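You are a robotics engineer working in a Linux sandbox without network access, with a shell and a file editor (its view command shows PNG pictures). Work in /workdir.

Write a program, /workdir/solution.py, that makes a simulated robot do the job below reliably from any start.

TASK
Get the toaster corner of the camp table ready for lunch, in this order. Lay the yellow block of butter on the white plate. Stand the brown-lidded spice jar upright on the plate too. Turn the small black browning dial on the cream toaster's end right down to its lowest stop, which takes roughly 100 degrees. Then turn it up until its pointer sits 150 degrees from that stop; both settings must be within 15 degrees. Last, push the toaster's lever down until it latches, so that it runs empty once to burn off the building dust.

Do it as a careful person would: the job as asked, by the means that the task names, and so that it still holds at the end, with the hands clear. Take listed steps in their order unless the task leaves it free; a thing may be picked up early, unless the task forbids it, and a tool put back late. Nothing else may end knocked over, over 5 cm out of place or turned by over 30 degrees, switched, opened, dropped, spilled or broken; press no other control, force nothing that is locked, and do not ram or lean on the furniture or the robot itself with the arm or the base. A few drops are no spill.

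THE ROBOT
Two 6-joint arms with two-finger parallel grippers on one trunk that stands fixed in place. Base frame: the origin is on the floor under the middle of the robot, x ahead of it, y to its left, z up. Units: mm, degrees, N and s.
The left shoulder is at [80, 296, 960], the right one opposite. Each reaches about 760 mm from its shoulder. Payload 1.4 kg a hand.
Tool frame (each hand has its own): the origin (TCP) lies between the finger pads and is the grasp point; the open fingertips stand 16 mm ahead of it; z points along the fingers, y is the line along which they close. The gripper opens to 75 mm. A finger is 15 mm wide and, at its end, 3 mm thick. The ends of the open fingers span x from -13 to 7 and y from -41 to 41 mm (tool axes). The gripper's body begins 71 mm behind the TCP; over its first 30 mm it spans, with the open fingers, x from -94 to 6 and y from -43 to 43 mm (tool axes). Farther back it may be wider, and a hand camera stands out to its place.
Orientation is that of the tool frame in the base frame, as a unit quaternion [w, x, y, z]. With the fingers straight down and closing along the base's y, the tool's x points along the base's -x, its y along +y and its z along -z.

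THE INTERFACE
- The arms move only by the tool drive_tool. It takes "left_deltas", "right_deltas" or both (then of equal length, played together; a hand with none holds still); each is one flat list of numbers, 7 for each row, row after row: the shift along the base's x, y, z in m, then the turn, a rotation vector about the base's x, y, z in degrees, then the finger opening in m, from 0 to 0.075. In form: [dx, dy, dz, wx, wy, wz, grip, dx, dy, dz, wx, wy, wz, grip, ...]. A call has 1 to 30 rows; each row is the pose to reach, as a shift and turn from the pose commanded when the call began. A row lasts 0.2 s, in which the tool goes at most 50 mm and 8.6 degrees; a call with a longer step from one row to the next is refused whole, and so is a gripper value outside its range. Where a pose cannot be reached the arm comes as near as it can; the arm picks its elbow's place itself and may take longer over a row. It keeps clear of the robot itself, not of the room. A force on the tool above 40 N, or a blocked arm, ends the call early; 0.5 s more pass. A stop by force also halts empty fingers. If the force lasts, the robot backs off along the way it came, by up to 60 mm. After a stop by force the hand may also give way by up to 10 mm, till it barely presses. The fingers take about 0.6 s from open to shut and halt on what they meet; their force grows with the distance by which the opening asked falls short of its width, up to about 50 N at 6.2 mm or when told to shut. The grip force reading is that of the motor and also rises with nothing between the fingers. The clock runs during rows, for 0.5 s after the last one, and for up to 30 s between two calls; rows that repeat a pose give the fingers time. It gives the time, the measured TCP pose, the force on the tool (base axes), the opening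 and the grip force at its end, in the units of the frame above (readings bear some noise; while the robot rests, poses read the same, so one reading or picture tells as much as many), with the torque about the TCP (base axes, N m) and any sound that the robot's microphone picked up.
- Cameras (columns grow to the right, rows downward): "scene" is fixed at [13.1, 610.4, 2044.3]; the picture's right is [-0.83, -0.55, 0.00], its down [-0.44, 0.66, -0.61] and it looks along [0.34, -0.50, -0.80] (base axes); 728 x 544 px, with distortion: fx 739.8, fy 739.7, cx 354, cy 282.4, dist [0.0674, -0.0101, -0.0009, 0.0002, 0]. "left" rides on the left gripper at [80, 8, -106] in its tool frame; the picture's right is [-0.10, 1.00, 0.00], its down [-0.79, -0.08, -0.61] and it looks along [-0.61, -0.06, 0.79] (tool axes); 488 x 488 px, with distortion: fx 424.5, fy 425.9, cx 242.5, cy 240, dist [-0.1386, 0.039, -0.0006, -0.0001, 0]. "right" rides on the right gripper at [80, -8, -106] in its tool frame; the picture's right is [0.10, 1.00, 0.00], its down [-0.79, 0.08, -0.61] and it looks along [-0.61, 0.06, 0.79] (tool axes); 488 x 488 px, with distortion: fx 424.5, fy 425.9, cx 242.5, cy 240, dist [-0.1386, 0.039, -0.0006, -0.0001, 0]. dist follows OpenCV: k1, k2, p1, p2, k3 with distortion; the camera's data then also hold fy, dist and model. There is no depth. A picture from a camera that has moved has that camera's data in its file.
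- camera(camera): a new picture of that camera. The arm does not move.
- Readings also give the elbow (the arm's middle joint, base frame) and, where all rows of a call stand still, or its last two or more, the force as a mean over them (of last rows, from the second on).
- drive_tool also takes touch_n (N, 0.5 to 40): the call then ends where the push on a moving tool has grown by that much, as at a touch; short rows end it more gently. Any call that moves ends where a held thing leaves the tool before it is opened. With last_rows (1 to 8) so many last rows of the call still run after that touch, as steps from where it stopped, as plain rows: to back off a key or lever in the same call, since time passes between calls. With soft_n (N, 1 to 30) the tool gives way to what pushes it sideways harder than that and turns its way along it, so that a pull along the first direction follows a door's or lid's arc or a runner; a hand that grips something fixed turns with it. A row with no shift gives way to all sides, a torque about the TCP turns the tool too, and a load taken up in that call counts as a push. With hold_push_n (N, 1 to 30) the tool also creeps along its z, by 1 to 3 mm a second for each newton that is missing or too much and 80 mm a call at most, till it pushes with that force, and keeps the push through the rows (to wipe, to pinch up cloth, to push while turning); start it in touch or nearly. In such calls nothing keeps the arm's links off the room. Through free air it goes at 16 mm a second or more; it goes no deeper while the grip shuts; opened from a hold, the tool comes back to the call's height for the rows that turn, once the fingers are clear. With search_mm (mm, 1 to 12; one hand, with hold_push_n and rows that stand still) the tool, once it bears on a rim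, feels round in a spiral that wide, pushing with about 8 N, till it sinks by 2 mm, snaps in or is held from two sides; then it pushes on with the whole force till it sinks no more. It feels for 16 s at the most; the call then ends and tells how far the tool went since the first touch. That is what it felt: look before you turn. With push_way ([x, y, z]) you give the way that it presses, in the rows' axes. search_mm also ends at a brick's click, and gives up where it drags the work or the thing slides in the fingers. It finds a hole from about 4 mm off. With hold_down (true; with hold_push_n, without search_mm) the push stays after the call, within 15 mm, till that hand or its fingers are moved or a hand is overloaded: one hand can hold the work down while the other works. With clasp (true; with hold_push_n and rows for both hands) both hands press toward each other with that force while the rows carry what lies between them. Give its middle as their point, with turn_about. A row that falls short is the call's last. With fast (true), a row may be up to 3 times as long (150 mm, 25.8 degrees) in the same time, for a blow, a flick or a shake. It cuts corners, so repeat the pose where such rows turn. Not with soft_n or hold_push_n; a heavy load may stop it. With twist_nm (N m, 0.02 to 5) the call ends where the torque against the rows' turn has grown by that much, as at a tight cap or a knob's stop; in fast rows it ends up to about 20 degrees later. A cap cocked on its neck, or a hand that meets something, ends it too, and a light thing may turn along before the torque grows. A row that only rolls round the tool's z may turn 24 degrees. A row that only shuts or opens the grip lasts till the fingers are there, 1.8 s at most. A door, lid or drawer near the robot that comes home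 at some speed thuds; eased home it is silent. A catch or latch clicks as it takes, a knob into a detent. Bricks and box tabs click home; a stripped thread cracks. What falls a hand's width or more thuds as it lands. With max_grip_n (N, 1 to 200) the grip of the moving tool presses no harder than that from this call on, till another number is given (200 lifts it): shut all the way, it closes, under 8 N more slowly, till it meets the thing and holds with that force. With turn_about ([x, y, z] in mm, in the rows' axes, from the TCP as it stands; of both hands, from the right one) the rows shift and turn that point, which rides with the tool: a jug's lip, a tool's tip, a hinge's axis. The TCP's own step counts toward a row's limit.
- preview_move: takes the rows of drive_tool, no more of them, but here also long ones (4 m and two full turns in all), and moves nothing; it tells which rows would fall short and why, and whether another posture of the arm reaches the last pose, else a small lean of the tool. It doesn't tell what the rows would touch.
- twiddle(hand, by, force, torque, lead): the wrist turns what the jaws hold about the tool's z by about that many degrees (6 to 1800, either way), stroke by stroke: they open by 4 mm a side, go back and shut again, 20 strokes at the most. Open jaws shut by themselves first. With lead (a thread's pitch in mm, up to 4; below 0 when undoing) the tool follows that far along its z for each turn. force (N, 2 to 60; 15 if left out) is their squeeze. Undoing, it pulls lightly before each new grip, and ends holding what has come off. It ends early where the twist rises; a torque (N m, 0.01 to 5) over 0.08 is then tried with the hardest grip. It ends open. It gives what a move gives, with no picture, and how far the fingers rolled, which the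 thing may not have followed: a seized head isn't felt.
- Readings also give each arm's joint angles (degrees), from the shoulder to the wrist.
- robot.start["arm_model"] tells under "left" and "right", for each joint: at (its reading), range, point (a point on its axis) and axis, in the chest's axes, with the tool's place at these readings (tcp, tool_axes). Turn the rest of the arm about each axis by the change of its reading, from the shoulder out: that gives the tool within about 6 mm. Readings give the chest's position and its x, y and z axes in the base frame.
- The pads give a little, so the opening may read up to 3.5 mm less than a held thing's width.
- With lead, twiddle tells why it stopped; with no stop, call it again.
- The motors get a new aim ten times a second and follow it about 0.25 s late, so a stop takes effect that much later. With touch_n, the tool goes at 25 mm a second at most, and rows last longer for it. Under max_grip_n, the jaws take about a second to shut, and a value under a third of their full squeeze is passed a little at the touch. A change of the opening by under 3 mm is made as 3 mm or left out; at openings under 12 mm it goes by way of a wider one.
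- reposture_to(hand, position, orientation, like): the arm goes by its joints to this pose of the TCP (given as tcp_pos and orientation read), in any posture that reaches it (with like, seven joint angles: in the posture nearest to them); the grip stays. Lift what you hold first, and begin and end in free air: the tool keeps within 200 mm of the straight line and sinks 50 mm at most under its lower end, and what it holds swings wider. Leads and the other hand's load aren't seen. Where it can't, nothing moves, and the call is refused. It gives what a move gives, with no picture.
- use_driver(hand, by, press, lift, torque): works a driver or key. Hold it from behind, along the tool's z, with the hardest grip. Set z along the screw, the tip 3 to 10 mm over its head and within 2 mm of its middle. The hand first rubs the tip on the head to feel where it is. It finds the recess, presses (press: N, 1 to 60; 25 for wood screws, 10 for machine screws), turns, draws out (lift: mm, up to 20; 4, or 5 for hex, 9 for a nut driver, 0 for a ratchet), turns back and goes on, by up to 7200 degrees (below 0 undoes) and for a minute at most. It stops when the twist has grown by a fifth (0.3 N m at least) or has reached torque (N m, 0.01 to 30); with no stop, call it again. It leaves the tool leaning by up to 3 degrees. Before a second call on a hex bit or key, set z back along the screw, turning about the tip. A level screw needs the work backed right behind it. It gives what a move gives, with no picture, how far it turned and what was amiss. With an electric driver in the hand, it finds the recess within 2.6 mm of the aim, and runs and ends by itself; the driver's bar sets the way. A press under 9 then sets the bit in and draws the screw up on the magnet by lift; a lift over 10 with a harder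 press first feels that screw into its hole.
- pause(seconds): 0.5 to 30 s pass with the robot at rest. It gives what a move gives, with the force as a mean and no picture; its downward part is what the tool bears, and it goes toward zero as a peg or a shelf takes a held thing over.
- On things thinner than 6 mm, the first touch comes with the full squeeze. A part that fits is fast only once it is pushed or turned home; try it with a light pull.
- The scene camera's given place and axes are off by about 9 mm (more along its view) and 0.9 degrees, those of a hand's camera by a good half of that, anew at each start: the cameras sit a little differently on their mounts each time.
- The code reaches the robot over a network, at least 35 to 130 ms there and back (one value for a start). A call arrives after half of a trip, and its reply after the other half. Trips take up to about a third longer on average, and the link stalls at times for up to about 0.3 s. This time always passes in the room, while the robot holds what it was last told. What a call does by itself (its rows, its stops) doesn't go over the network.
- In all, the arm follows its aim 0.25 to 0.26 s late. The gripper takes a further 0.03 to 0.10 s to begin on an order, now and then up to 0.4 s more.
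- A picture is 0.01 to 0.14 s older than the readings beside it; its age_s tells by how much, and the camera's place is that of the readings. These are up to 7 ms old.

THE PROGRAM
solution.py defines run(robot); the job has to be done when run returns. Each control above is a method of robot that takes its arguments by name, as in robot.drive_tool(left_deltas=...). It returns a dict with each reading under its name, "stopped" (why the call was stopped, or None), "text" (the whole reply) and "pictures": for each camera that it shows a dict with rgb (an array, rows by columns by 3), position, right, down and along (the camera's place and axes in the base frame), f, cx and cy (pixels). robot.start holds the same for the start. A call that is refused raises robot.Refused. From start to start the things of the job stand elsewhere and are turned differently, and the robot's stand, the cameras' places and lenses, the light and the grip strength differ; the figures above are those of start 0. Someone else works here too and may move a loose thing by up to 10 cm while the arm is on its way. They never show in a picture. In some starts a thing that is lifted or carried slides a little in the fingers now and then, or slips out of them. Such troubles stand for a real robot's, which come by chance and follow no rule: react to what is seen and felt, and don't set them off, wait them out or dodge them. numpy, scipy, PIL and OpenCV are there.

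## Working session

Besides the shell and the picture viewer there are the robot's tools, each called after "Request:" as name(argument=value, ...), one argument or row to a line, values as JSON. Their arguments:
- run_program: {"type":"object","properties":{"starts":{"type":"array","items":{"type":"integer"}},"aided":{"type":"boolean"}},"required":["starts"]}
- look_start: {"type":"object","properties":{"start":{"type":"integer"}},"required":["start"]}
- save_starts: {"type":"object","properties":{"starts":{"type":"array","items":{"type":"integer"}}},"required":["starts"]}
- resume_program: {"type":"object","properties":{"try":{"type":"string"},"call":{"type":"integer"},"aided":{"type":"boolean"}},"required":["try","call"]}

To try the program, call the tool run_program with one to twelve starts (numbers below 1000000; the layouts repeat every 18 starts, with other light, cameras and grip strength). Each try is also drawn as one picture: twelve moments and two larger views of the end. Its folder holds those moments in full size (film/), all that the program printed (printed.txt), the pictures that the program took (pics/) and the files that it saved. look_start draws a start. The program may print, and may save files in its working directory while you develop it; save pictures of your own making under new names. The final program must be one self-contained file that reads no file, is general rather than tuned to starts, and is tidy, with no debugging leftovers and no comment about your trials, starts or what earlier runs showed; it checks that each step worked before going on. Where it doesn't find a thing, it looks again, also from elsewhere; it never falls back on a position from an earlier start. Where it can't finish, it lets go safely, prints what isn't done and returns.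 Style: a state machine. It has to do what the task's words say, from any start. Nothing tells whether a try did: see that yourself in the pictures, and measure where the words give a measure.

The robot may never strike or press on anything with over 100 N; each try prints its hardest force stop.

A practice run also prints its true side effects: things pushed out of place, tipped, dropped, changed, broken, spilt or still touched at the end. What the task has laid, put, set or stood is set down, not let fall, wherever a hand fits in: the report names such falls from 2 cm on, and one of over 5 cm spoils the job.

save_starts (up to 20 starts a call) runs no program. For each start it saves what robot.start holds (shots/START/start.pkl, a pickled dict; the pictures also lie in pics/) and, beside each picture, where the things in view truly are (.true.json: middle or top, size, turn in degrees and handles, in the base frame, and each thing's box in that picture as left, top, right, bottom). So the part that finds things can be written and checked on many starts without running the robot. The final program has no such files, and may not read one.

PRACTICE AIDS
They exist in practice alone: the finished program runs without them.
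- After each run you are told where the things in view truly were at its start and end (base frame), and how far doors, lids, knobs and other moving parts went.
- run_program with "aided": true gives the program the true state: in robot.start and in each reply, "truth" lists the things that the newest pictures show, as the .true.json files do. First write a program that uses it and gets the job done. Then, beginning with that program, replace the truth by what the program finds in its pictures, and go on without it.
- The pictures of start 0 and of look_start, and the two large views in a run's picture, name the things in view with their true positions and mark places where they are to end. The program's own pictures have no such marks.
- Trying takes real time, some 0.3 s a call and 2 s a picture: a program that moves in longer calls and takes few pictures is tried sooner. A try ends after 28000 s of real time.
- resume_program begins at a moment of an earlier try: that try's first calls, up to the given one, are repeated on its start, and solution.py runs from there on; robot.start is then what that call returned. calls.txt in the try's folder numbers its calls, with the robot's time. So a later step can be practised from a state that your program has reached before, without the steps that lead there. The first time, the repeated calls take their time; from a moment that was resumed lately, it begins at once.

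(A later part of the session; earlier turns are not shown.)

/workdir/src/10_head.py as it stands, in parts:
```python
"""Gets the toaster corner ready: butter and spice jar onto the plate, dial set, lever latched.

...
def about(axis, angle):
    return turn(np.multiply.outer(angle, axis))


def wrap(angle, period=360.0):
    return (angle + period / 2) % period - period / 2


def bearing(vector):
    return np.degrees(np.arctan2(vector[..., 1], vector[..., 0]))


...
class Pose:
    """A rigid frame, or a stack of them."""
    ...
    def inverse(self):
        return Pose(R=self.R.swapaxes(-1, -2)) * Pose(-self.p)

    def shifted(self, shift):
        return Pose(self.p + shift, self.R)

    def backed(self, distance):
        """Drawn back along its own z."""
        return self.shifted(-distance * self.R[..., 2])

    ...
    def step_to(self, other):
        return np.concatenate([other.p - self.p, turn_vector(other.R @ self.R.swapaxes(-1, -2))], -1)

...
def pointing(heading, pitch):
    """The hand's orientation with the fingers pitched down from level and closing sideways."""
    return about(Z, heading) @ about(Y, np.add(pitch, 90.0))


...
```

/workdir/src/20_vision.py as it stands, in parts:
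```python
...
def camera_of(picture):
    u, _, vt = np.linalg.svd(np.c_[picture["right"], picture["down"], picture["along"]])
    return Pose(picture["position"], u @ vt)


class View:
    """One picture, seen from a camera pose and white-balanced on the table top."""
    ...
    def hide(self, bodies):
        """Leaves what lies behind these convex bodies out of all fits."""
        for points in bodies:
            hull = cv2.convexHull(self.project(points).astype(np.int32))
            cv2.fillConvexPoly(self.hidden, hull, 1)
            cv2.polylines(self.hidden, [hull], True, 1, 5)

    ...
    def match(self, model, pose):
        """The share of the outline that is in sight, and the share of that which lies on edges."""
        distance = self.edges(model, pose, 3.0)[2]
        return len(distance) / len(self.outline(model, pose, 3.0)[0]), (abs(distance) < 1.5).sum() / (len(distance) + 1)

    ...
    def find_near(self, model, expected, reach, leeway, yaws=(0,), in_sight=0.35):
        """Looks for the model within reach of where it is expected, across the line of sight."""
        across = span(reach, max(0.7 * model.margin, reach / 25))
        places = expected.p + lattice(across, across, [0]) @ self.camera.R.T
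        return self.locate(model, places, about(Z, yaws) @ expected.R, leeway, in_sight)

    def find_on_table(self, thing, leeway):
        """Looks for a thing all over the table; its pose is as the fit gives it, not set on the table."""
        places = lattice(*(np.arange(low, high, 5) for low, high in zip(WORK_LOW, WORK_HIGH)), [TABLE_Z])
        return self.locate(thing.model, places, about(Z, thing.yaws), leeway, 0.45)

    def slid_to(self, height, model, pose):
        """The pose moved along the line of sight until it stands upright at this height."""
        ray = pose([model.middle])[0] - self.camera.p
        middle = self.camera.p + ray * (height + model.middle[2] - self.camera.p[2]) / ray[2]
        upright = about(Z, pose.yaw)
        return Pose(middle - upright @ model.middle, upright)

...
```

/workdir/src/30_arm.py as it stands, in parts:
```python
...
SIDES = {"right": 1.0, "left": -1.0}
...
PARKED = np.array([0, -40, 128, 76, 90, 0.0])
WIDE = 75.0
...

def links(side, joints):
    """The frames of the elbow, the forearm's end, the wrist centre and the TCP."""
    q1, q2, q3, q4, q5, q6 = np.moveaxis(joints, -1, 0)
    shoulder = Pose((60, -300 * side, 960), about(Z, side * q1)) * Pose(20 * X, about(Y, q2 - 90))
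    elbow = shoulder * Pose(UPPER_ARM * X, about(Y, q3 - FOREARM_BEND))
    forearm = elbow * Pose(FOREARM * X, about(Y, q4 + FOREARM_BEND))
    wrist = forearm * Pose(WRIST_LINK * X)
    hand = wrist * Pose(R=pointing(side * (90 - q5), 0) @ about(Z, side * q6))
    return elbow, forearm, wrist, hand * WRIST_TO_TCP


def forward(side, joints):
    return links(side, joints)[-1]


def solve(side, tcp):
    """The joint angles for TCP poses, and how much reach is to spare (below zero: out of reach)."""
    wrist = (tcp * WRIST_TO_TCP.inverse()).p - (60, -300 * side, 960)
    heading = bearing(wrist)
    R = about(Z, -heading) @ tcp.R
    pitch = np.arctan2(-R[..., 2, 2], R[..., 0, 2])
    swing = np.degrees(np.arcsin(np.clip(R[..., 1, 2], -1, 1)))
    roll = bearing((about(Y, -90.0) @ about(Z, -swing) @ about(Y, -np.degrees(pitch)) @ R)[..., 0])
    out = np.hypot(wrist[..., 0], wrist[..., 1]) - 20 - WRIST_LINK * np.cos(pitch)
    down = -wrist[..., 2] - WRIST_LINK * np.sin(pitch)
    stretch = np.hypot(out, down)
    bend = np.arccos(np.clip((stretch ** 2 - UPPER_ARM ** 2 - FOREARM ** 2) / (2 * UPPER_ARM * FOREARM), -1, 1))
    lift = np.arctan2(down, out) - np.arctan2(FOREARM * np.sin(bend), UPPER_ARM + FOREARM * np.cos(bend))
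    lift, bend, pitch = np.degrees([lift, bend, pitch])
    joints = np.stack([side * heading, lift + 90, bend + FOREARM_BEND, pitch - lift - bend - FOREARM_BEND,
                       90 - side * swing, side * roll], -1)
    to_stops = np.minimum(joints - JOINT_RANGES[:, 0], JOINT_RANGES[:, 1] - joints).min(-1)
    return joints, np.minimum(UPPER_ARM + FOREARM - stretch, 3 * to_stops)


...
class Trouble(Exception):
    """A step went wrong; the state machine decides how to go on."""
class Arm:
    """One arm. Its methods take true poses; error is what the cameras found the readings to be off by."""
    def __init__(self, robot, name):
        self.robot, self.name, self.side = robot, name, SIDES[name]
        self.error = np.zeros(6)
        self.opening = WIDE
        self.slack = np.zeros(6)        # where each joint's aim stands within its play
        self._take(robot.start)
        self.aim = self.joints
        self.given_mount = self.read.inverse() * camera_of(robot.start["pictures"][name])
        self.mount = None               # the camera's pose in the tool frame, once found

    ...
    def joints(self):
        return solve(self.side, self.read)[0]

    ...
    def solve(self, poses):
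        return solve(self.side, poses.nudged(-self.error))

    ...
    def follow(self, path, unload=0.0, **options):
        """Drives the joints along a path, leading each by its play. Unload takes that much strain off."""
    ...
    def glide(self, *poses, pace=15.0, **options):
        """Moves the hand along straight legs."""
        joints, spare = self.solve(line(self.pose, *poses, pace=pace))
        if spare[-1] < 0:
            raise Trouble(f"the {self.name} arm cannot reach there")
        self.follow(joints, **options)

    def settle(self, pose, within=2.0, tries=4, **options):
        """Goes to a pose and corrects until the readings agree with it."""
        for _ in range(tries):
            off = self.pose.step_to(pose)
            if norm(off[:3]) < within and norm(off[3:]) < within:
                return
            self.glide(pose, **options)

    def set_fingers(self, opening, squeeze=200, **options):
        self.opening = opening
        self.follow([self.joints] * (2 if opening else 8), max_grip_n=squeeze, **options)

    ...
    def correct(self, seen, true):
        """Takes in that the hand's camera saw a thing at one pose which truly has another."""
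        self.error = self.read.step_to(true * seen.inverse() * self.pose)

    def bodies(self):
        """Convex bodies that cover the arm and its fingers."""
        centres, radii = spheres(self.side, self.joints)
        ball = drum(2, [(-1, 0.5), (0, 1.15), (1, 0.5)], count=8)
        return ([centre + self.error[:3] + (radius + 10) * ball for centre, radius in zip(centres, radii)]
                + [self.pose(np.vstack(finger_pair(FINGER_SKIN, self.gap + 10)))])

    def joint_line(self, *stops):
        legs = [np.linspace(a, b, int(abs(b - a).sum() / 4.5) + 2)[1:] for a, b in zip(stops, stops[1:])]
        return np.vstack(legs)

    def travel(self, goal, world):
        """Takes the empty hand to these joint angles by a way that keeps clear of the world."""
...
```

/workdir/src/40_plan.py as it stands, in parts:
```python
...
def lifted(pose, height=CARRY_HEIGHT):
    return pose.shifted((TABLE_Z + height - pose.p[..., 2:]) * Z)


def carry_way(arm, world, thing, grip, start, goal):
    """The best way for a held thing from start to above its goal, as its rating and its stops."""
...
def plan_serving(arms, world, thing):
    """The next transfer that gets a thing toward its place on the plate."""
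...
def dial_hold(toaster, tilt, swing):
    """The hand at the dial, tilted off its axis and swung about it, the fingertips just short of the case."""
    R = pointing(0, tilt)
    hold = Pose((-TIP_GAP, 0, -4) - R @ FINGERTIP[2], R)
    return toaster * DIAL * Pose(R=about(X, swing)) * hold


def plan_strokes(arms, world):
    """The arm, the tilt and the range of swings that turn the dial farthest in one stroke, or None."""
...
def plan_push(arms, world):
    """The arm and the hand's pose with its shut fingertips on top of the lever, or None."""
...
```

```bash
cd /workdir; cat > src/50_job.py <<'E'

# ---------------------------------------------------------------------------- the job

DIAL_TO_STOP, DIAL_SETTING = 100.0, 150.0
DIAL_SQUEEZE = 10.0
MOST_TROUBLES = 6       # in a row, before the job is given up


class State(Enum):
    PARK = auto()
    CALIBRATE = auto()
    SURVEY = auto()
    PICK = auto()
    CARRY = auto()
    SET_DOWN = auto()
    DIAL_DOWN = auto()
    DIAL_UP = auto()
    LEVER = auto()
    RECOVER = auto()
    GIVE_UP = auto()
    END = auto()


class Job:
    """The state machine. Each state is a method that does one step, checks it and names the next state."""

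    def __init__(self, robot):
        self.robot = robot
        self.arms = [Arm(robot, name) for name in SIDES]
        self.world = {}             # the pose of each thing found
        self.scene_sag = None       # how much too high the scene camera's given place is
        self.arm = self.arms[0]     # the arm at work
        self.transfer = None
        self.strokes = None
        self.dial_stop = None       # the pointer's angle at the lowest stop
        self.todo = ["butter on the plate", "jar on the plate", "dial down", "dial up", "lever latched"]
        self.troubles = 0

    def run(self):
        state = State.PARK
        while state is not State.END:
            try:
                state = getattr(self, state.name.lower())()
            except (Trouble, self.robot.Refused) as trouble:
                print(f"{state.name}: {trouble}")
                self.troubles += 1
                state = State.RECOVER if self.troubles < MOST_TROUBLES else State.GIVE_UP

    def done(self, step):
        if step in self.todo:
            self.todo.remove(step)
            self.troubles = 0
            print("done:", step)

    # ------------------------------------------------------------------------ looking

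    def scene(self):
        picture = self.robot.camera(camera="scene")["pictures"]["scene"]
        view = View(picture, camera_of(picture).shifted(-(self.scene_sag or 0.0) * Z))
        for arm in self.arms:
            view.hide(arm.bodies())
        return view

    def note(self, view, thing, seen):
        """Enters a thing in the world, standing on the table or in the plate."""
        pose = view.slid_to(TABLE_Z, thing.model, seen)
        if thing in (BUTTER, JAR) and PLATE in self.world and norm((pose.p - self.world[PLATE].p)[:2]) < 125:
            pose = view.slid_to(TABLE_Z + WELL_HEIGHT, thing.model, seen)
        self.world[thing] = pose
        if thing is TOASTER:
            self.world[LEVER] = pose

    def find(self, view, things, tilt=0.7):
        """Notes the things that a view shows, and returns those that it doesn't."""
        missing = []
        for thing in things:
            seen = view.find_on_table(thing, (30, 30, 10, tilt, tilt, 15))
            if seen is None:
                missing.append(thing)
            else:
                self.note(view, thing, seen)
        return missing

    def overlook(self, arm, heading, pitch):
        """The view from a hand held high over the table's front."""
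        R = about(Z, heading)
        pose = Pose(shoulder_of(arm.side) + R @ (370, 0, 120), pointing(heading, pitch))
        arm.travel(solve(arm.side, pose)[0], self.world)
        return arm.view()

    def sight(self, thing, model, reach, leeway, yaws=(0,), tolerance=18.0):
        """Corrects the working arm's pose by a look at a thing. One that is far from its place has been moved."""
        view, expected = self.arm.view(), self.world[thing]
        seen = view.find_near(model, expected, reach, leeway, yaws)
        if seen is None:
            raise Trouble(f"the {thing.name} is not in sight where it was")
        off = norm(seen([model.middle]) - expected([model.middle]))
        if off > tolerance + 6 * self.troubles:
            raise Trouble(f"the {thing.name} is {off:.0f} mm from where it was")
        self.arm.correct(seen, expected)
        return view, seen

    def is_served(self, thing):
        return norm((self.world[thing].p - self.world[PLATE].p)[:2]) < WELL_RADIUS - 20

    # ------------------------------------------------------------------------ states

    def park(self):
        """Draws both hands back from the table and finds the toaster, which stands for the furniture too."""
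        for arm in self.arms:
            arm.follow(arm.joint_line(arm.joints, np.r_[arm.joints[0], PARKED[1:]], PARKED))
        view = self.scene()
        seen = view.find_on_table(TOASTER, (30, 30, 40, 0.7, 0.7, 5))
        if seen is None:
            raise Trouble("the toaster is not in sight")
        self.note(view, TOASTER, seen.shifted((TABLE_Z - seen.p[2]) * Z))
        self.scene_sag = seen.p[2] - TABLE_Z
        self.world[TOASTER] = self.world[LEVER] = Pose(seen.p - self.scene_sag * Z, about(Z, seen.yaw))
        return State.CALIBRATE

    def calibrate(self):
        """Ties each arm to the scene camera by a look at the toaster's end."""
        for arm in self.arms:
            self.arm = arm
            view = self.overlook(arm, bearing(self.world[TOASTER].p - shoulder_of(arm.side)), 62)
            seen = view.find_near(TOASTER_END, self.world[TOASTER], 70, (40, 40, 20, 3, 3, 3))
            if seen is None:
                raise Trouble(f"the {arm.name} hand does not see the toaster's end")
            arm.correct(seen, self.world[TOASTER])
            for other in self.arms[self.arms.index(arm) + 1:]:
                other.error[:2] = arm.error[:2]
            arm.travel(PARKED, self.world)
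        return State.SURVEY

    def survey(self):
        """Sees where the loose things are, and so what is to be done next."""
        for arm in self.arms:
            if abs(arm.joints - PARKED).max() > 6:
                arm.travel(PARKED, self.world)
        missing = self.find(self.scene(), (PLATE, BUTTER, JAR))
        if missing:
            raise Trouble(f"the {missing[0].name} is nowhere in sight")
        for thing in (BUTTER, JAR):
            if not self.is_served(thing):
                self.transfer = plan_serving(self.arms, self.world, thing)
                if self.transfer is None:
                    raise Trouble(f"neither arm can take the {thing.name} to the plate")
                return State.PICK
            self.done(f"{thing.name} on the plate")
        return State.DIAL_DOWN if "dial down" in self.todo else State.DIAL_UP if "dial up" in self.todo else State.LEVER

    def pick(self):
        """Closes in on the thing by sight, grips it and lifts it."""
        arm = self.arm = self.transfer.arm
        thing = self.transfer.thing
        hand = self.world[thing] * self.transfer.grip
        leeway = (20, 20, 12, 2, 2, 6) if thing is BUTTER else (20, 20, 12, 0.3, 0.3, 0.1)
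        arm.opening = WIDE
        arm.travel(arm.solve(hand.backed(HOVER))[0], self.world)
        self.sight(thing, thing.model, 45, leeway, (-8, 0, 8) if thing is BUTTER else (0,))
        arm.settle(hand.backed(HOVER - 10), within=4.0)
        for back in (30, 0):
            arm.settle(hand.backed(back), within=3.0, pace=10.0)
            self.sight(thing, thing.model, 12, leeway, tolerance=12.0)
        arm.settle(hand, within=2.5, pace=10.0)
        arm.set_fingers(0.0, thing.squeeze)
        self.check_hold()
        arm.settle(lifted(self.world[thing]) * self.transfer.grip, within=3.0, pace=10.0)
        self.check_hold()
        return State.CARRY

    def check_hold(self):
        if abs(self.arm.gap - self.transfer.thing.width) > 7:
            raise Trouble(f"the {self.transfer.thing.name} is not held: the fingers are {self.arm.gap:.0f} mm apart")

    def carry(self):
        """Carries the thing low over the table to above its goal."""
        arm, thing, grip = self.arm, self.transfer.thing, self.transfer.grip
        rating, stops = carry_way(arm, self.world, thing, grip, arm.pose * grip.inverse(), self.transfer.goal)
        arm.glide(*(stop * grip for stop in stops))
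        arm.settle(stops[-1] * grip, within=3.0)
        self.check_hold()
        return State.SET_DOWN

    def set_down(self):
        """Lowers the thing until it stops sinking, lets go and backs off."""
        arm, thing = self.arm, self.transfer.thing
        hand = self.transfer.goal * self.transfer.grip
        arm.settle(hand.shifted(12 * Z), within=3.0, pace=8.0)
        self.lower(hand)
        self.world[thing] = self.transfer.goal
        arm.set_fingers(WIDE)
        arm.glide(arm.pose.backed(30).shifted(4 * Z), hand.backed(HOVER), pace=10.0)
        return State.SURVEY

    def lower(self, over):
        arm = self.arm
        for _ in range(12):
            height = arm.pose.p[2]
            arm.glide(over.shifted((height - 8 - over.p[2]) * Z), pace=4.0)
            if height - arm.pose.p[2] < 2.5:
                return
        raise Trouble("the held thing meets no ground")

    def dial_down(self):
        """Turns the dial down, stroke by stroke, until its pointer no longer follows the hand."""
        first = pointer = self.reach_dial()
        turned = 0.0
        for _ in range(12):
            wanted = -max(turned + DIAL_TO_STOP + 14, 20)
            made, now = self.stroke(wanted)
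            followed, pointer = wrap(now - pointer), now
            turned += followed
            if followed - made > 8 and turned < 25 - DIAL_TO_STOP:
                self.dial_stop = pointer
                self.done("dial down")
                return State.DIAL_UP
        raise Trouble("the dial does not come to its stop")

    def dial_up(self):
        """Turns the dial up until its pointer is at the setting."""
        pointer = self.reach_dial()
        for _ in range(14):
            wanted = DIAL_SETTING - (wrap(pointer - self.dial_stop - 125) + 125)
            if abs(wanted) < 5:
                self.leave_dial()
                self.done("dial up")
                return State.SURVEY
            pointer = self.stroke(wanted)[1]
        raise Trouble("the dial does not come to its setting")

    def reach_dial(self):
        """Brings the open fingers before the dial, unless they are there, and reads the pointer."""
        if self.strokes is None:
            strokes = plan_strokes(self.arms, self.world)
            if strokes is None:
                raise Trouble("neither arm reaches the dial")
            self.arm, tilt, low, high = strokes
            hand = dial_hold(self.world[TOASTER], tilt, (low + high) / 2)
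            self.arm.opening = WIDE
            self.arm.travel(self.arm.solve(hand.backed(HOVER))[0], self.world)
            self.strokes = strokes
            self.sight(TOASTER, PANEL, 35, (20, 20, 12, 2, 2, 2), tolerance=25.0)
            self.arm.opening = DIAL_OPENING
            self.arm.settle(hand.backed(25), within=3.0, pace=10.0)
        return self.read_dial()

    def read_dial(self):
        view, seen = self.sight(TOASTER, PANEL, 12, (8, 8, 8, 1.5, 1, 1), tolerance=14.0)
        pointer = view.pointer(seen)
        if pointer is None:
            raise Trouble("the dial's pointer is not in sight")
        return pointer

    def stroke(self, wanted):
        """Grips the dial and turns it by up to this much; gives the turn made and the pointer's new angle."""
        arm, tilt, low, high = self.strokes
        toaster = self.world[TOASTER]
        made = np.clip(wanted, low - high, high - low)
        start, end = (low + high - made) / 2, (low + high + made) / 2
        swing = bearing(arm.pose.R[1:, 1] * np.sign(1))
        arm.glide(*dial_hold(toaster, tilt, np.linspace(swing, start, 5)[1:]).shifted(-5 * toaster.R[:, 0]))
        hand = dial_hold(toaster, tilt, start)
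        arm.settle(hand.shifted(-4 * toaster.R[:, 0]), within=3.0)
        self.read_dial()
        arm.settle(hand, within=1.5, tries=3)
        arm.set_fingers(0.0, DIAL_SQUEEZE)
        arm.glide(*dial_hold(toaster, tilt, np.linspace(start, end, 7)[1:]))
        arm.set_fingers(DIAL_OPENING)
        return made, self.read_dial()

    def leave_dial(self):
        self.strokes = None
        self.arm.glide(self.arm.pose.backed(HOVER), pace=10.0)

    def lever(self):
        """Presses the lever down with shut fingers and sees whether it stays down."""
        push = plan_push(self.arms, self.world)
        if push is None:
            raise Trouble("neither arm reaches the lever")
        arm, hand = push
        self.arm, toaster = arm, self.world[TOASTER]
        arm.opening = WIDE
        arm.travel(arm.solve(hand.shifted(12 * Z).backed(60))[0], self.world)
        self.sight(TOASTER, TOASTER_END, 35, (20, 20, 12, 2, 2, 2), tolerance=25.0)
        arm.settle(hand.shifted(10 * Z).backed(25), within=3.0)
        self.sight(TOASTER, TOASTER_END, 12, (8, 8, 8, 1.5, 1.5, 1.5))
        arm.opening = 0.0
        arm.settle(hand.shifted(8 * Z), within=1.5, pace=8.0, max_grip_n=200)
        free = arm.strain
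        depth = -8.0
        for _ in range(22):
            arm.glide(hand.shifted(-min(depth + 16, LEVER_TRAVEL + 12) * Z), pace=6.0)
            depth = hand.p[2] - arm.pose.p[2]
            if "click" in arm.reply["text"]:
                break
        arm.follow([arm.joints] * 6, unload=arm.strain - free)
        arm.glide(hand.shifted(8 * Z), hand.shifted(12 * Z).backed(60))
        arm.set_fingers(WIDE)
        arm.view()
        arm.travel(PARKED, self.world)
        self.done("lever latched")
        return State.END

    def recover(self):
        """Sets down what is held, opens the fingers and backs off."""
        arm, self.strokes = self.arm, None
        arm.set_fingers(WIDE)
        arm.glide(arm.pose.backed(HOVER))
        return State.SURVEY

    def give_up(self):
        print("not done:", ", ".join(self.todo))
        return State.END


def run(robot):
    Job(robot).run()
E
python3 - <<'E'
s=open('/workdir/src/30_arm.py').read()
s=s.replace('''def links(side, joints):''','''def shoulder_of(side):
    return np.array([60, -300 * side, 960])


def links(side, joints):''')
s=s.replace("Pose((60, -300 * side, 960), about","Pose(shoulder_of(side), about").replace(".p - (60, -300 * side, 960)",".p - shoulder_of(side)")
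open('/workdir/src/30_arm.py','w').write(s)
E
cat > dev/rec.py <<'E'


# ======================================================================= practice recorder
import pickle, time, traceback
np.set_printoptions(precision=1, suppress=True, linewidth=200)
LOG, NOTES = [], []
def note(*a): NOTES.append(f"[{len(LOG)}] " + " ".join(str(x) for x in a))
class Rec:
    def __init__(s, robot): s._r = robot; s.start = robot.start; s.Refused = robot.Refused
    def __getattr__(s, name):
        f = getattr(s._r, name)
        def call(**kw):
            r = f(**kw); LOG.append(dict(call=name, kw=kw, reply=r)); return r
        return call
def _wrap(cls, name, after=None, before=None):
    f = getattr(cls, name)
    def g(self, *a, **k):
        pre = before(self, *a, **k) if before else None
        try: r = f(self, *a, **k)
        except Trouble as t:
            note("TROUBLE in", name, t); raise
        if after: after(self, r, pre, *a, **k)
        return r
    setattr(cls, name, g)
def _follow(s, r, pre, path, *a, **k):
    q = np.atleast_2d(path)[-1]; off = forward(s.side, q).step_to(s.read); h = s.name; R = s.reply
    LOG[-1].update(arm=h, want=q, aim=s.aim, slack=s.slack, error=s.error.copy())
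    snd = [l for l in R["text"].split("\n") if "sound" in l.lower() or "click" in l.lower() or "thud" in l.lower()]
    note(f" {h[0]} t{R['time']:.0f} n{len(np.atleast_2d(path))} at", s.pose.p.round(), "off", off, "dq", q - pre, "strain", s.strain, "F", np.round(R[h + "_wrist_force"]), "gap", s.gap, R[h + "_finger_force"], *snd)
_wrap(Arm, "follow", _follow, lambda s, *a, **k: s.joints)
def _view(s, r, pre):
    LOG[-1].update(arm=s.name, camera=(r.camera.p, r.camera.R), gap=s.gap)
    if pre is None and s.mount is not None: note("  mount", s.name, s.given_mount.step_to(s.mount))
_wrap(Arm, "view", _view, lambda s: s.mount)
_wrap(Arm, "correct", lambda s, r, pre, *a: note("  correct", s.name, "by", s.error - pre, "error", s.error), lambda s, *a: s.error.copy())
def _locate(s, r, pre, model, *a, **k):
    if LOG: LOG[-1].setdefault("fits", []).append((model.parts, model.colour, model.contrast, r and (r.p, r.R), (s.camera.p, s.camera.R), s.hidden))
    note("  locate", model.colour, len(model.parts), r and (r.p.round(1), round(float(r.yaw), 1), np.round(s.match(model, r), 2).tolist()))
_wrap(View, "locate", _locate)
_wrap(View, "pointer", lambda s, r, pre, *a: note("  pointer", r))
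for _s in State:
    if hasattr(Job, _s.name.lower()): _wrap(Job, _s.name.lower(), before=lambda s, n=_s.name: note("==", n, *(() if n != "PICK" else (s.transfer.thing.name, s.transfer.arm.name, round(s.transfer.rating), "goal", s.transfer.goal.p))))
def run(robot):
    job = Job(Rec(robot))
    try: job.run()
    except Exception: print(traceback.format_exc()); note(traceback.format_exc())
    finally:
        open("notes.txt", "w").write("\n".join(NOTES) + "\n"); pickle.dump(LOG, open("log.pkl", "wb"))
E
cat > dev/build.sh <<'E'
#!/bin/sh
cd /workdir; cat src/*.py $@ > solution.py; python3 -c "import ast;ast.parse(open('solution.py').read())"
E
chmod +x dev/build.sh; dev/build.sh dev/rec.py; python3 -m pyflakes solution.py 2>&1 | head; wc -l solution.py; grep -o "text.*" -m1 runs/003_start11/calls.txt | head -3; python3 -c "
import pickle
L=pickle.load(open('/workdir/runs/003_start11/log.pkl','rb')); print(L[0]['last']['text'][:1500])"
```

```text
python3.13: No module named pyflakes
1135 solution.py
time: 8.2
left_tcp_pos: [308.7, 302.2, 885.7]
left_orientation: [0.007, 0.0, 1.0, 0.002]
left_wrist_force: [0.6, 0.3, 0.3]
left_mean force: [-0.09, 0.13, 0.01]
left_ft_torque: [0.01, 0.02, 0.0]
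left_opening: 74.9
left_finger_force: 0.2
left_joint angles: [-0.3, 7.8, 0.0, 118.2, 53.3, 90.2, -0.3]
left_elbow: [116.0, 300.1, 1222.0]
right_tcp_pos: [502.3, -42.2, 1074.4]
right_orientation: [0.341, -0.078, 0.936, 0.035]
right_wrist_force: [-5.8, -3.8, -4.8]
right_mean force: [-5.57, -4.53, -4.44]
right_ft_torque: [0.12, 0.03, 0.03]
right_opening: 74.9
right_finger_force: 0.0
right_joint angles: [33.3, 35.2, 0.0, 42.1, 64.9, 104.3, 18.9]
right_elbow: [203.9, -204.8, 1176.0]
chest position: [-0.1, 0.1, 959.8]
chest axes: [[1.0, 0.0, 0.0], [0.0, 1.0, 0.0], [0.0, 0.0, 1.0]]
```

Request:
run_program(
  starts=[4,9],
  aided=true,
)

```text
start 4: the program ran to its end; ended at 221 s after 94 calls; force stops 0; side effects: none; picture: runs/006_start4/film.png
truly, at the start (base frame, mm): butter middle [439.0, -37.0, 898.0], turned -13.0 degrees; dinner plate middle [512.0, 184.0, 892.0], turned 93.0 degrees; spice jar middle [543.0, -68.0, 930.0], turned -31.0 degrees; toaster browning dial middle [662.0, 20.0, 918.0], turned to 100.0 degrees (shut 0.0, open 250.0); toaster lever middle [771.0, 50.0, 1006.0], slid to -0.0 (shut 0.0, open 76.0); microwave power dial middle [380.0, 426.0, 1074.0], turned to 180.0 degrees (shut 0.0, open 180.0); lid middle [543.0, -68.0, 974.0], turned -31.0 degrees; microwave door middle [408.0, 656.0, 1021.0], turned to 0.0 degrees (shut 0.0, open 100.0); toaster cancel button middle [665.0, 80.0, 918.0], slid to -0.0 (shut 0.0, open 2.0)
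truly, at the end (base frame, mm): butter middle [521.0, 207.0, 904.0], turned -9.0 degrees; dinner plate middle [512.0, 184.0, 892.0], turned 93.0 degrees; spice jar middle [506.0, 136.0, 936.0], turned -2.0 degrees; toaster browning dial middle [662.0, 20.0, 918.0], turned to 100.0 degrees (shut 0.0, open 250.0); toaster lever middle [771.0, 50.0, 1006.0], slid to -0.0 (shut 0.0, open 76.0); microwave timer dial middle [380.0, 426.0, 977.0], turned to 0.0 degrees (shut 0.0, open 300.0); microwave power dial middle [380.0, 426.0, 1074.0], turned to 180.0 degrees (shut 0.0, open 180.0); lid middle [506.0, 136.0, 981.0], turned -2.0 degrees; microwave door middle [408.0, 656.0, 1021.0], turned to 0.0 degrees (shut 0.0, open 100.0)
truly, parts that move: toaster browning dial turns from 0 (shut) to 250 (open) degrees: 100 at the start, 100 to 100 on the way, 100 at the end; toaster lever slides from 0 (shut) to 76 (open) mm: -0 at the start, -0 to -0 on the way, -0 at the end; microwave power dial turns from 0 (shut) to 180 (open) degrees: 180 at the start, 180 to 180 on the way, 180 at the end; microwave door turns from 0 (shut) to 100 (open) degrees: 0 at the start, 0 to 0 on the way, 0 at the end; toaster cancel button slides from 0 (shut) to 2 (open) mm: -0 at the start, -0 to -0 on the way, -0 at the end; microwave timer dial turns from 0 (shut) to 300 (open) degrees: 0 at the start, 0 to 0 on the way, 0 at the end
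PICK: the butter is not in sight where it was
done: butter on the plate
PICK: the jar is not in sight where it was
SURVEY: the butter is nowhere in sight
RECOVER: the left arm cannot reach there
RECOVER: the left arm cannot reach there
RECOVER: the left arm cannot reach there
RECOVER: the left arm cannot reach there
not done: jar on the plate, dial down, dial up, lever latched

start 9: the program ran to its end; ended at 527 s after 254 calls; force stops 0; side effects: none; picture: runs/006_start9/film.png
truly, at the start (base frame, mm): butter middle [366.0, -152.0, 898.0], turned 36.0 degrees; dinner plate middle [460.0, 130.0, 892.0], turned 180.0 degrees; spice jar middle [482.0, -211.0, 930.0], turned -28.0 degrees; toaster browning dial middle [612.0, -80.0, 918.0], turned to 100.0 degrees (shut 0.0, open 250.0); toaster lever middle [721.0, -50.0, 1006.0], slid to -0.0 (shut 0.0, open 76.0); microwave power dial middle [330.0, 327.0, 1074.0], turned to 180.0 degrees (shut 0.0, open 180.0); microwave timer dial middle [330.0, 327.0, 977.0], turned to 0.0 degrees (shut 0.0, open 300.0); slice of bread middle [431.0, 431.0, 1157.0]; microwave door middle [358.0, 556.0, 1021.0], turned to 0.0 degrees (shut 0.0, open 100.0); slice of bread middle [431.0, 571.0, 1157.0]; lid middle [482.0, -211.0, 974.0], turned -28.0 degrees; green hand towel middle [639.0, -572.0, 913.0], its own corners [[768.0, -399.0, 913.0], [526.0, -396.0, 913.0], [517.0, -737.0, 913.0], [760.0, -740.0, 913.0]], 100% lying open
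truly, at the end (base frame, mm): butter middle [449.0, 151.0, 904.0], turned 40.0 degrees; dinner plate middle [460.0, 130.0, 892.0], turned 180.0 degrees; spice jar middle [485.0, 91.0, 936.0], turned -25.0 degrees; toaster browning dial middle [612.0, -79.0, 918.0], turned to 149.9 degrees (shut 0.0, open 250.0); toaster lever middle [722.0, -49.0, 1006.0], slid to -0.0 (shut 0.0, open 76.0); microwave timer dial middle [330.0, 327.0, 977.0], turned to 0.0 degrees (shut 0.0, open 300.0); toaster cancel button middle [616.0, -19.0, 918.0], slid to -0.0 (shut 0.0, open 2.0); microwave power dial middle [330.0, 327.0, 1074.0], turned to 180.0 degrees (shut 0.0, open 180.0); lid middle [485.0, 91.0, 981.0], turned -25.0 degrees; toaster middle [753.0, -50.0, 975.0], turned -90.0 degrees; microwave door middle [358.0, 556.0, 1021.0], turned to 0.0 degrees (shut 0.0, open 100.0); slice of bread middle [431.0, 431.0, 1157.0]; toaster plug middle [928.0, -230.0, 1020.0], turned -90.0 degrees; toaster cord middle [909.0, -193.0, 908.0]; slice of bread middle [431.0, 571.0, 1157.0]
truly, parts that move: toaster browning dial turns from 0 (shut) to 250 (open) degrees: 100 at the start, -0 to 149.9 on the way, 149.9 at the end; toaster lever slides from 0 (shut) to 76 (open) mm: -0 at the start, -0 to 37.8 on the way, -0 at the end; microwave power dial turns from 0 (shut) to 180 (open) degrees: 180 at the start, 180 to 180 on the way, 180 at the end; microwave timer dial turns from 0 (shut) to 300 (open) degrees: 0 at the start, 0 to 0 on the way, 0 at the end; microwave door turns from 0 (shut) to 100 (open) degrees: 0 at the start, 0 to 0 on the way, 0 at the end; toaster cancel button slides from 0 (shut) to 2 (open) mm: -0 at the start, -0 to -0 on the way, -0 at the end
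done: butter on the plate
done: jar on the plate
done: dial down
done: dial up
LEVER: the right arm cannot reach there
LEVER: the right arm was stopped: stopped in row 3 (right hand): the arm was blocked (hand on something outside); the commanded pose is now the measured one
LEVER: the right arm was stopped: stopped in row 3 (right hand): the arm was blocked (hand on something outside); the commanded pose is now the measured one
LEVER: the right arm cannot reach there
LEVER: the toaster is not in sight where it was
LEVER: the toaster is not in sight where it was
not done: lever latched
```

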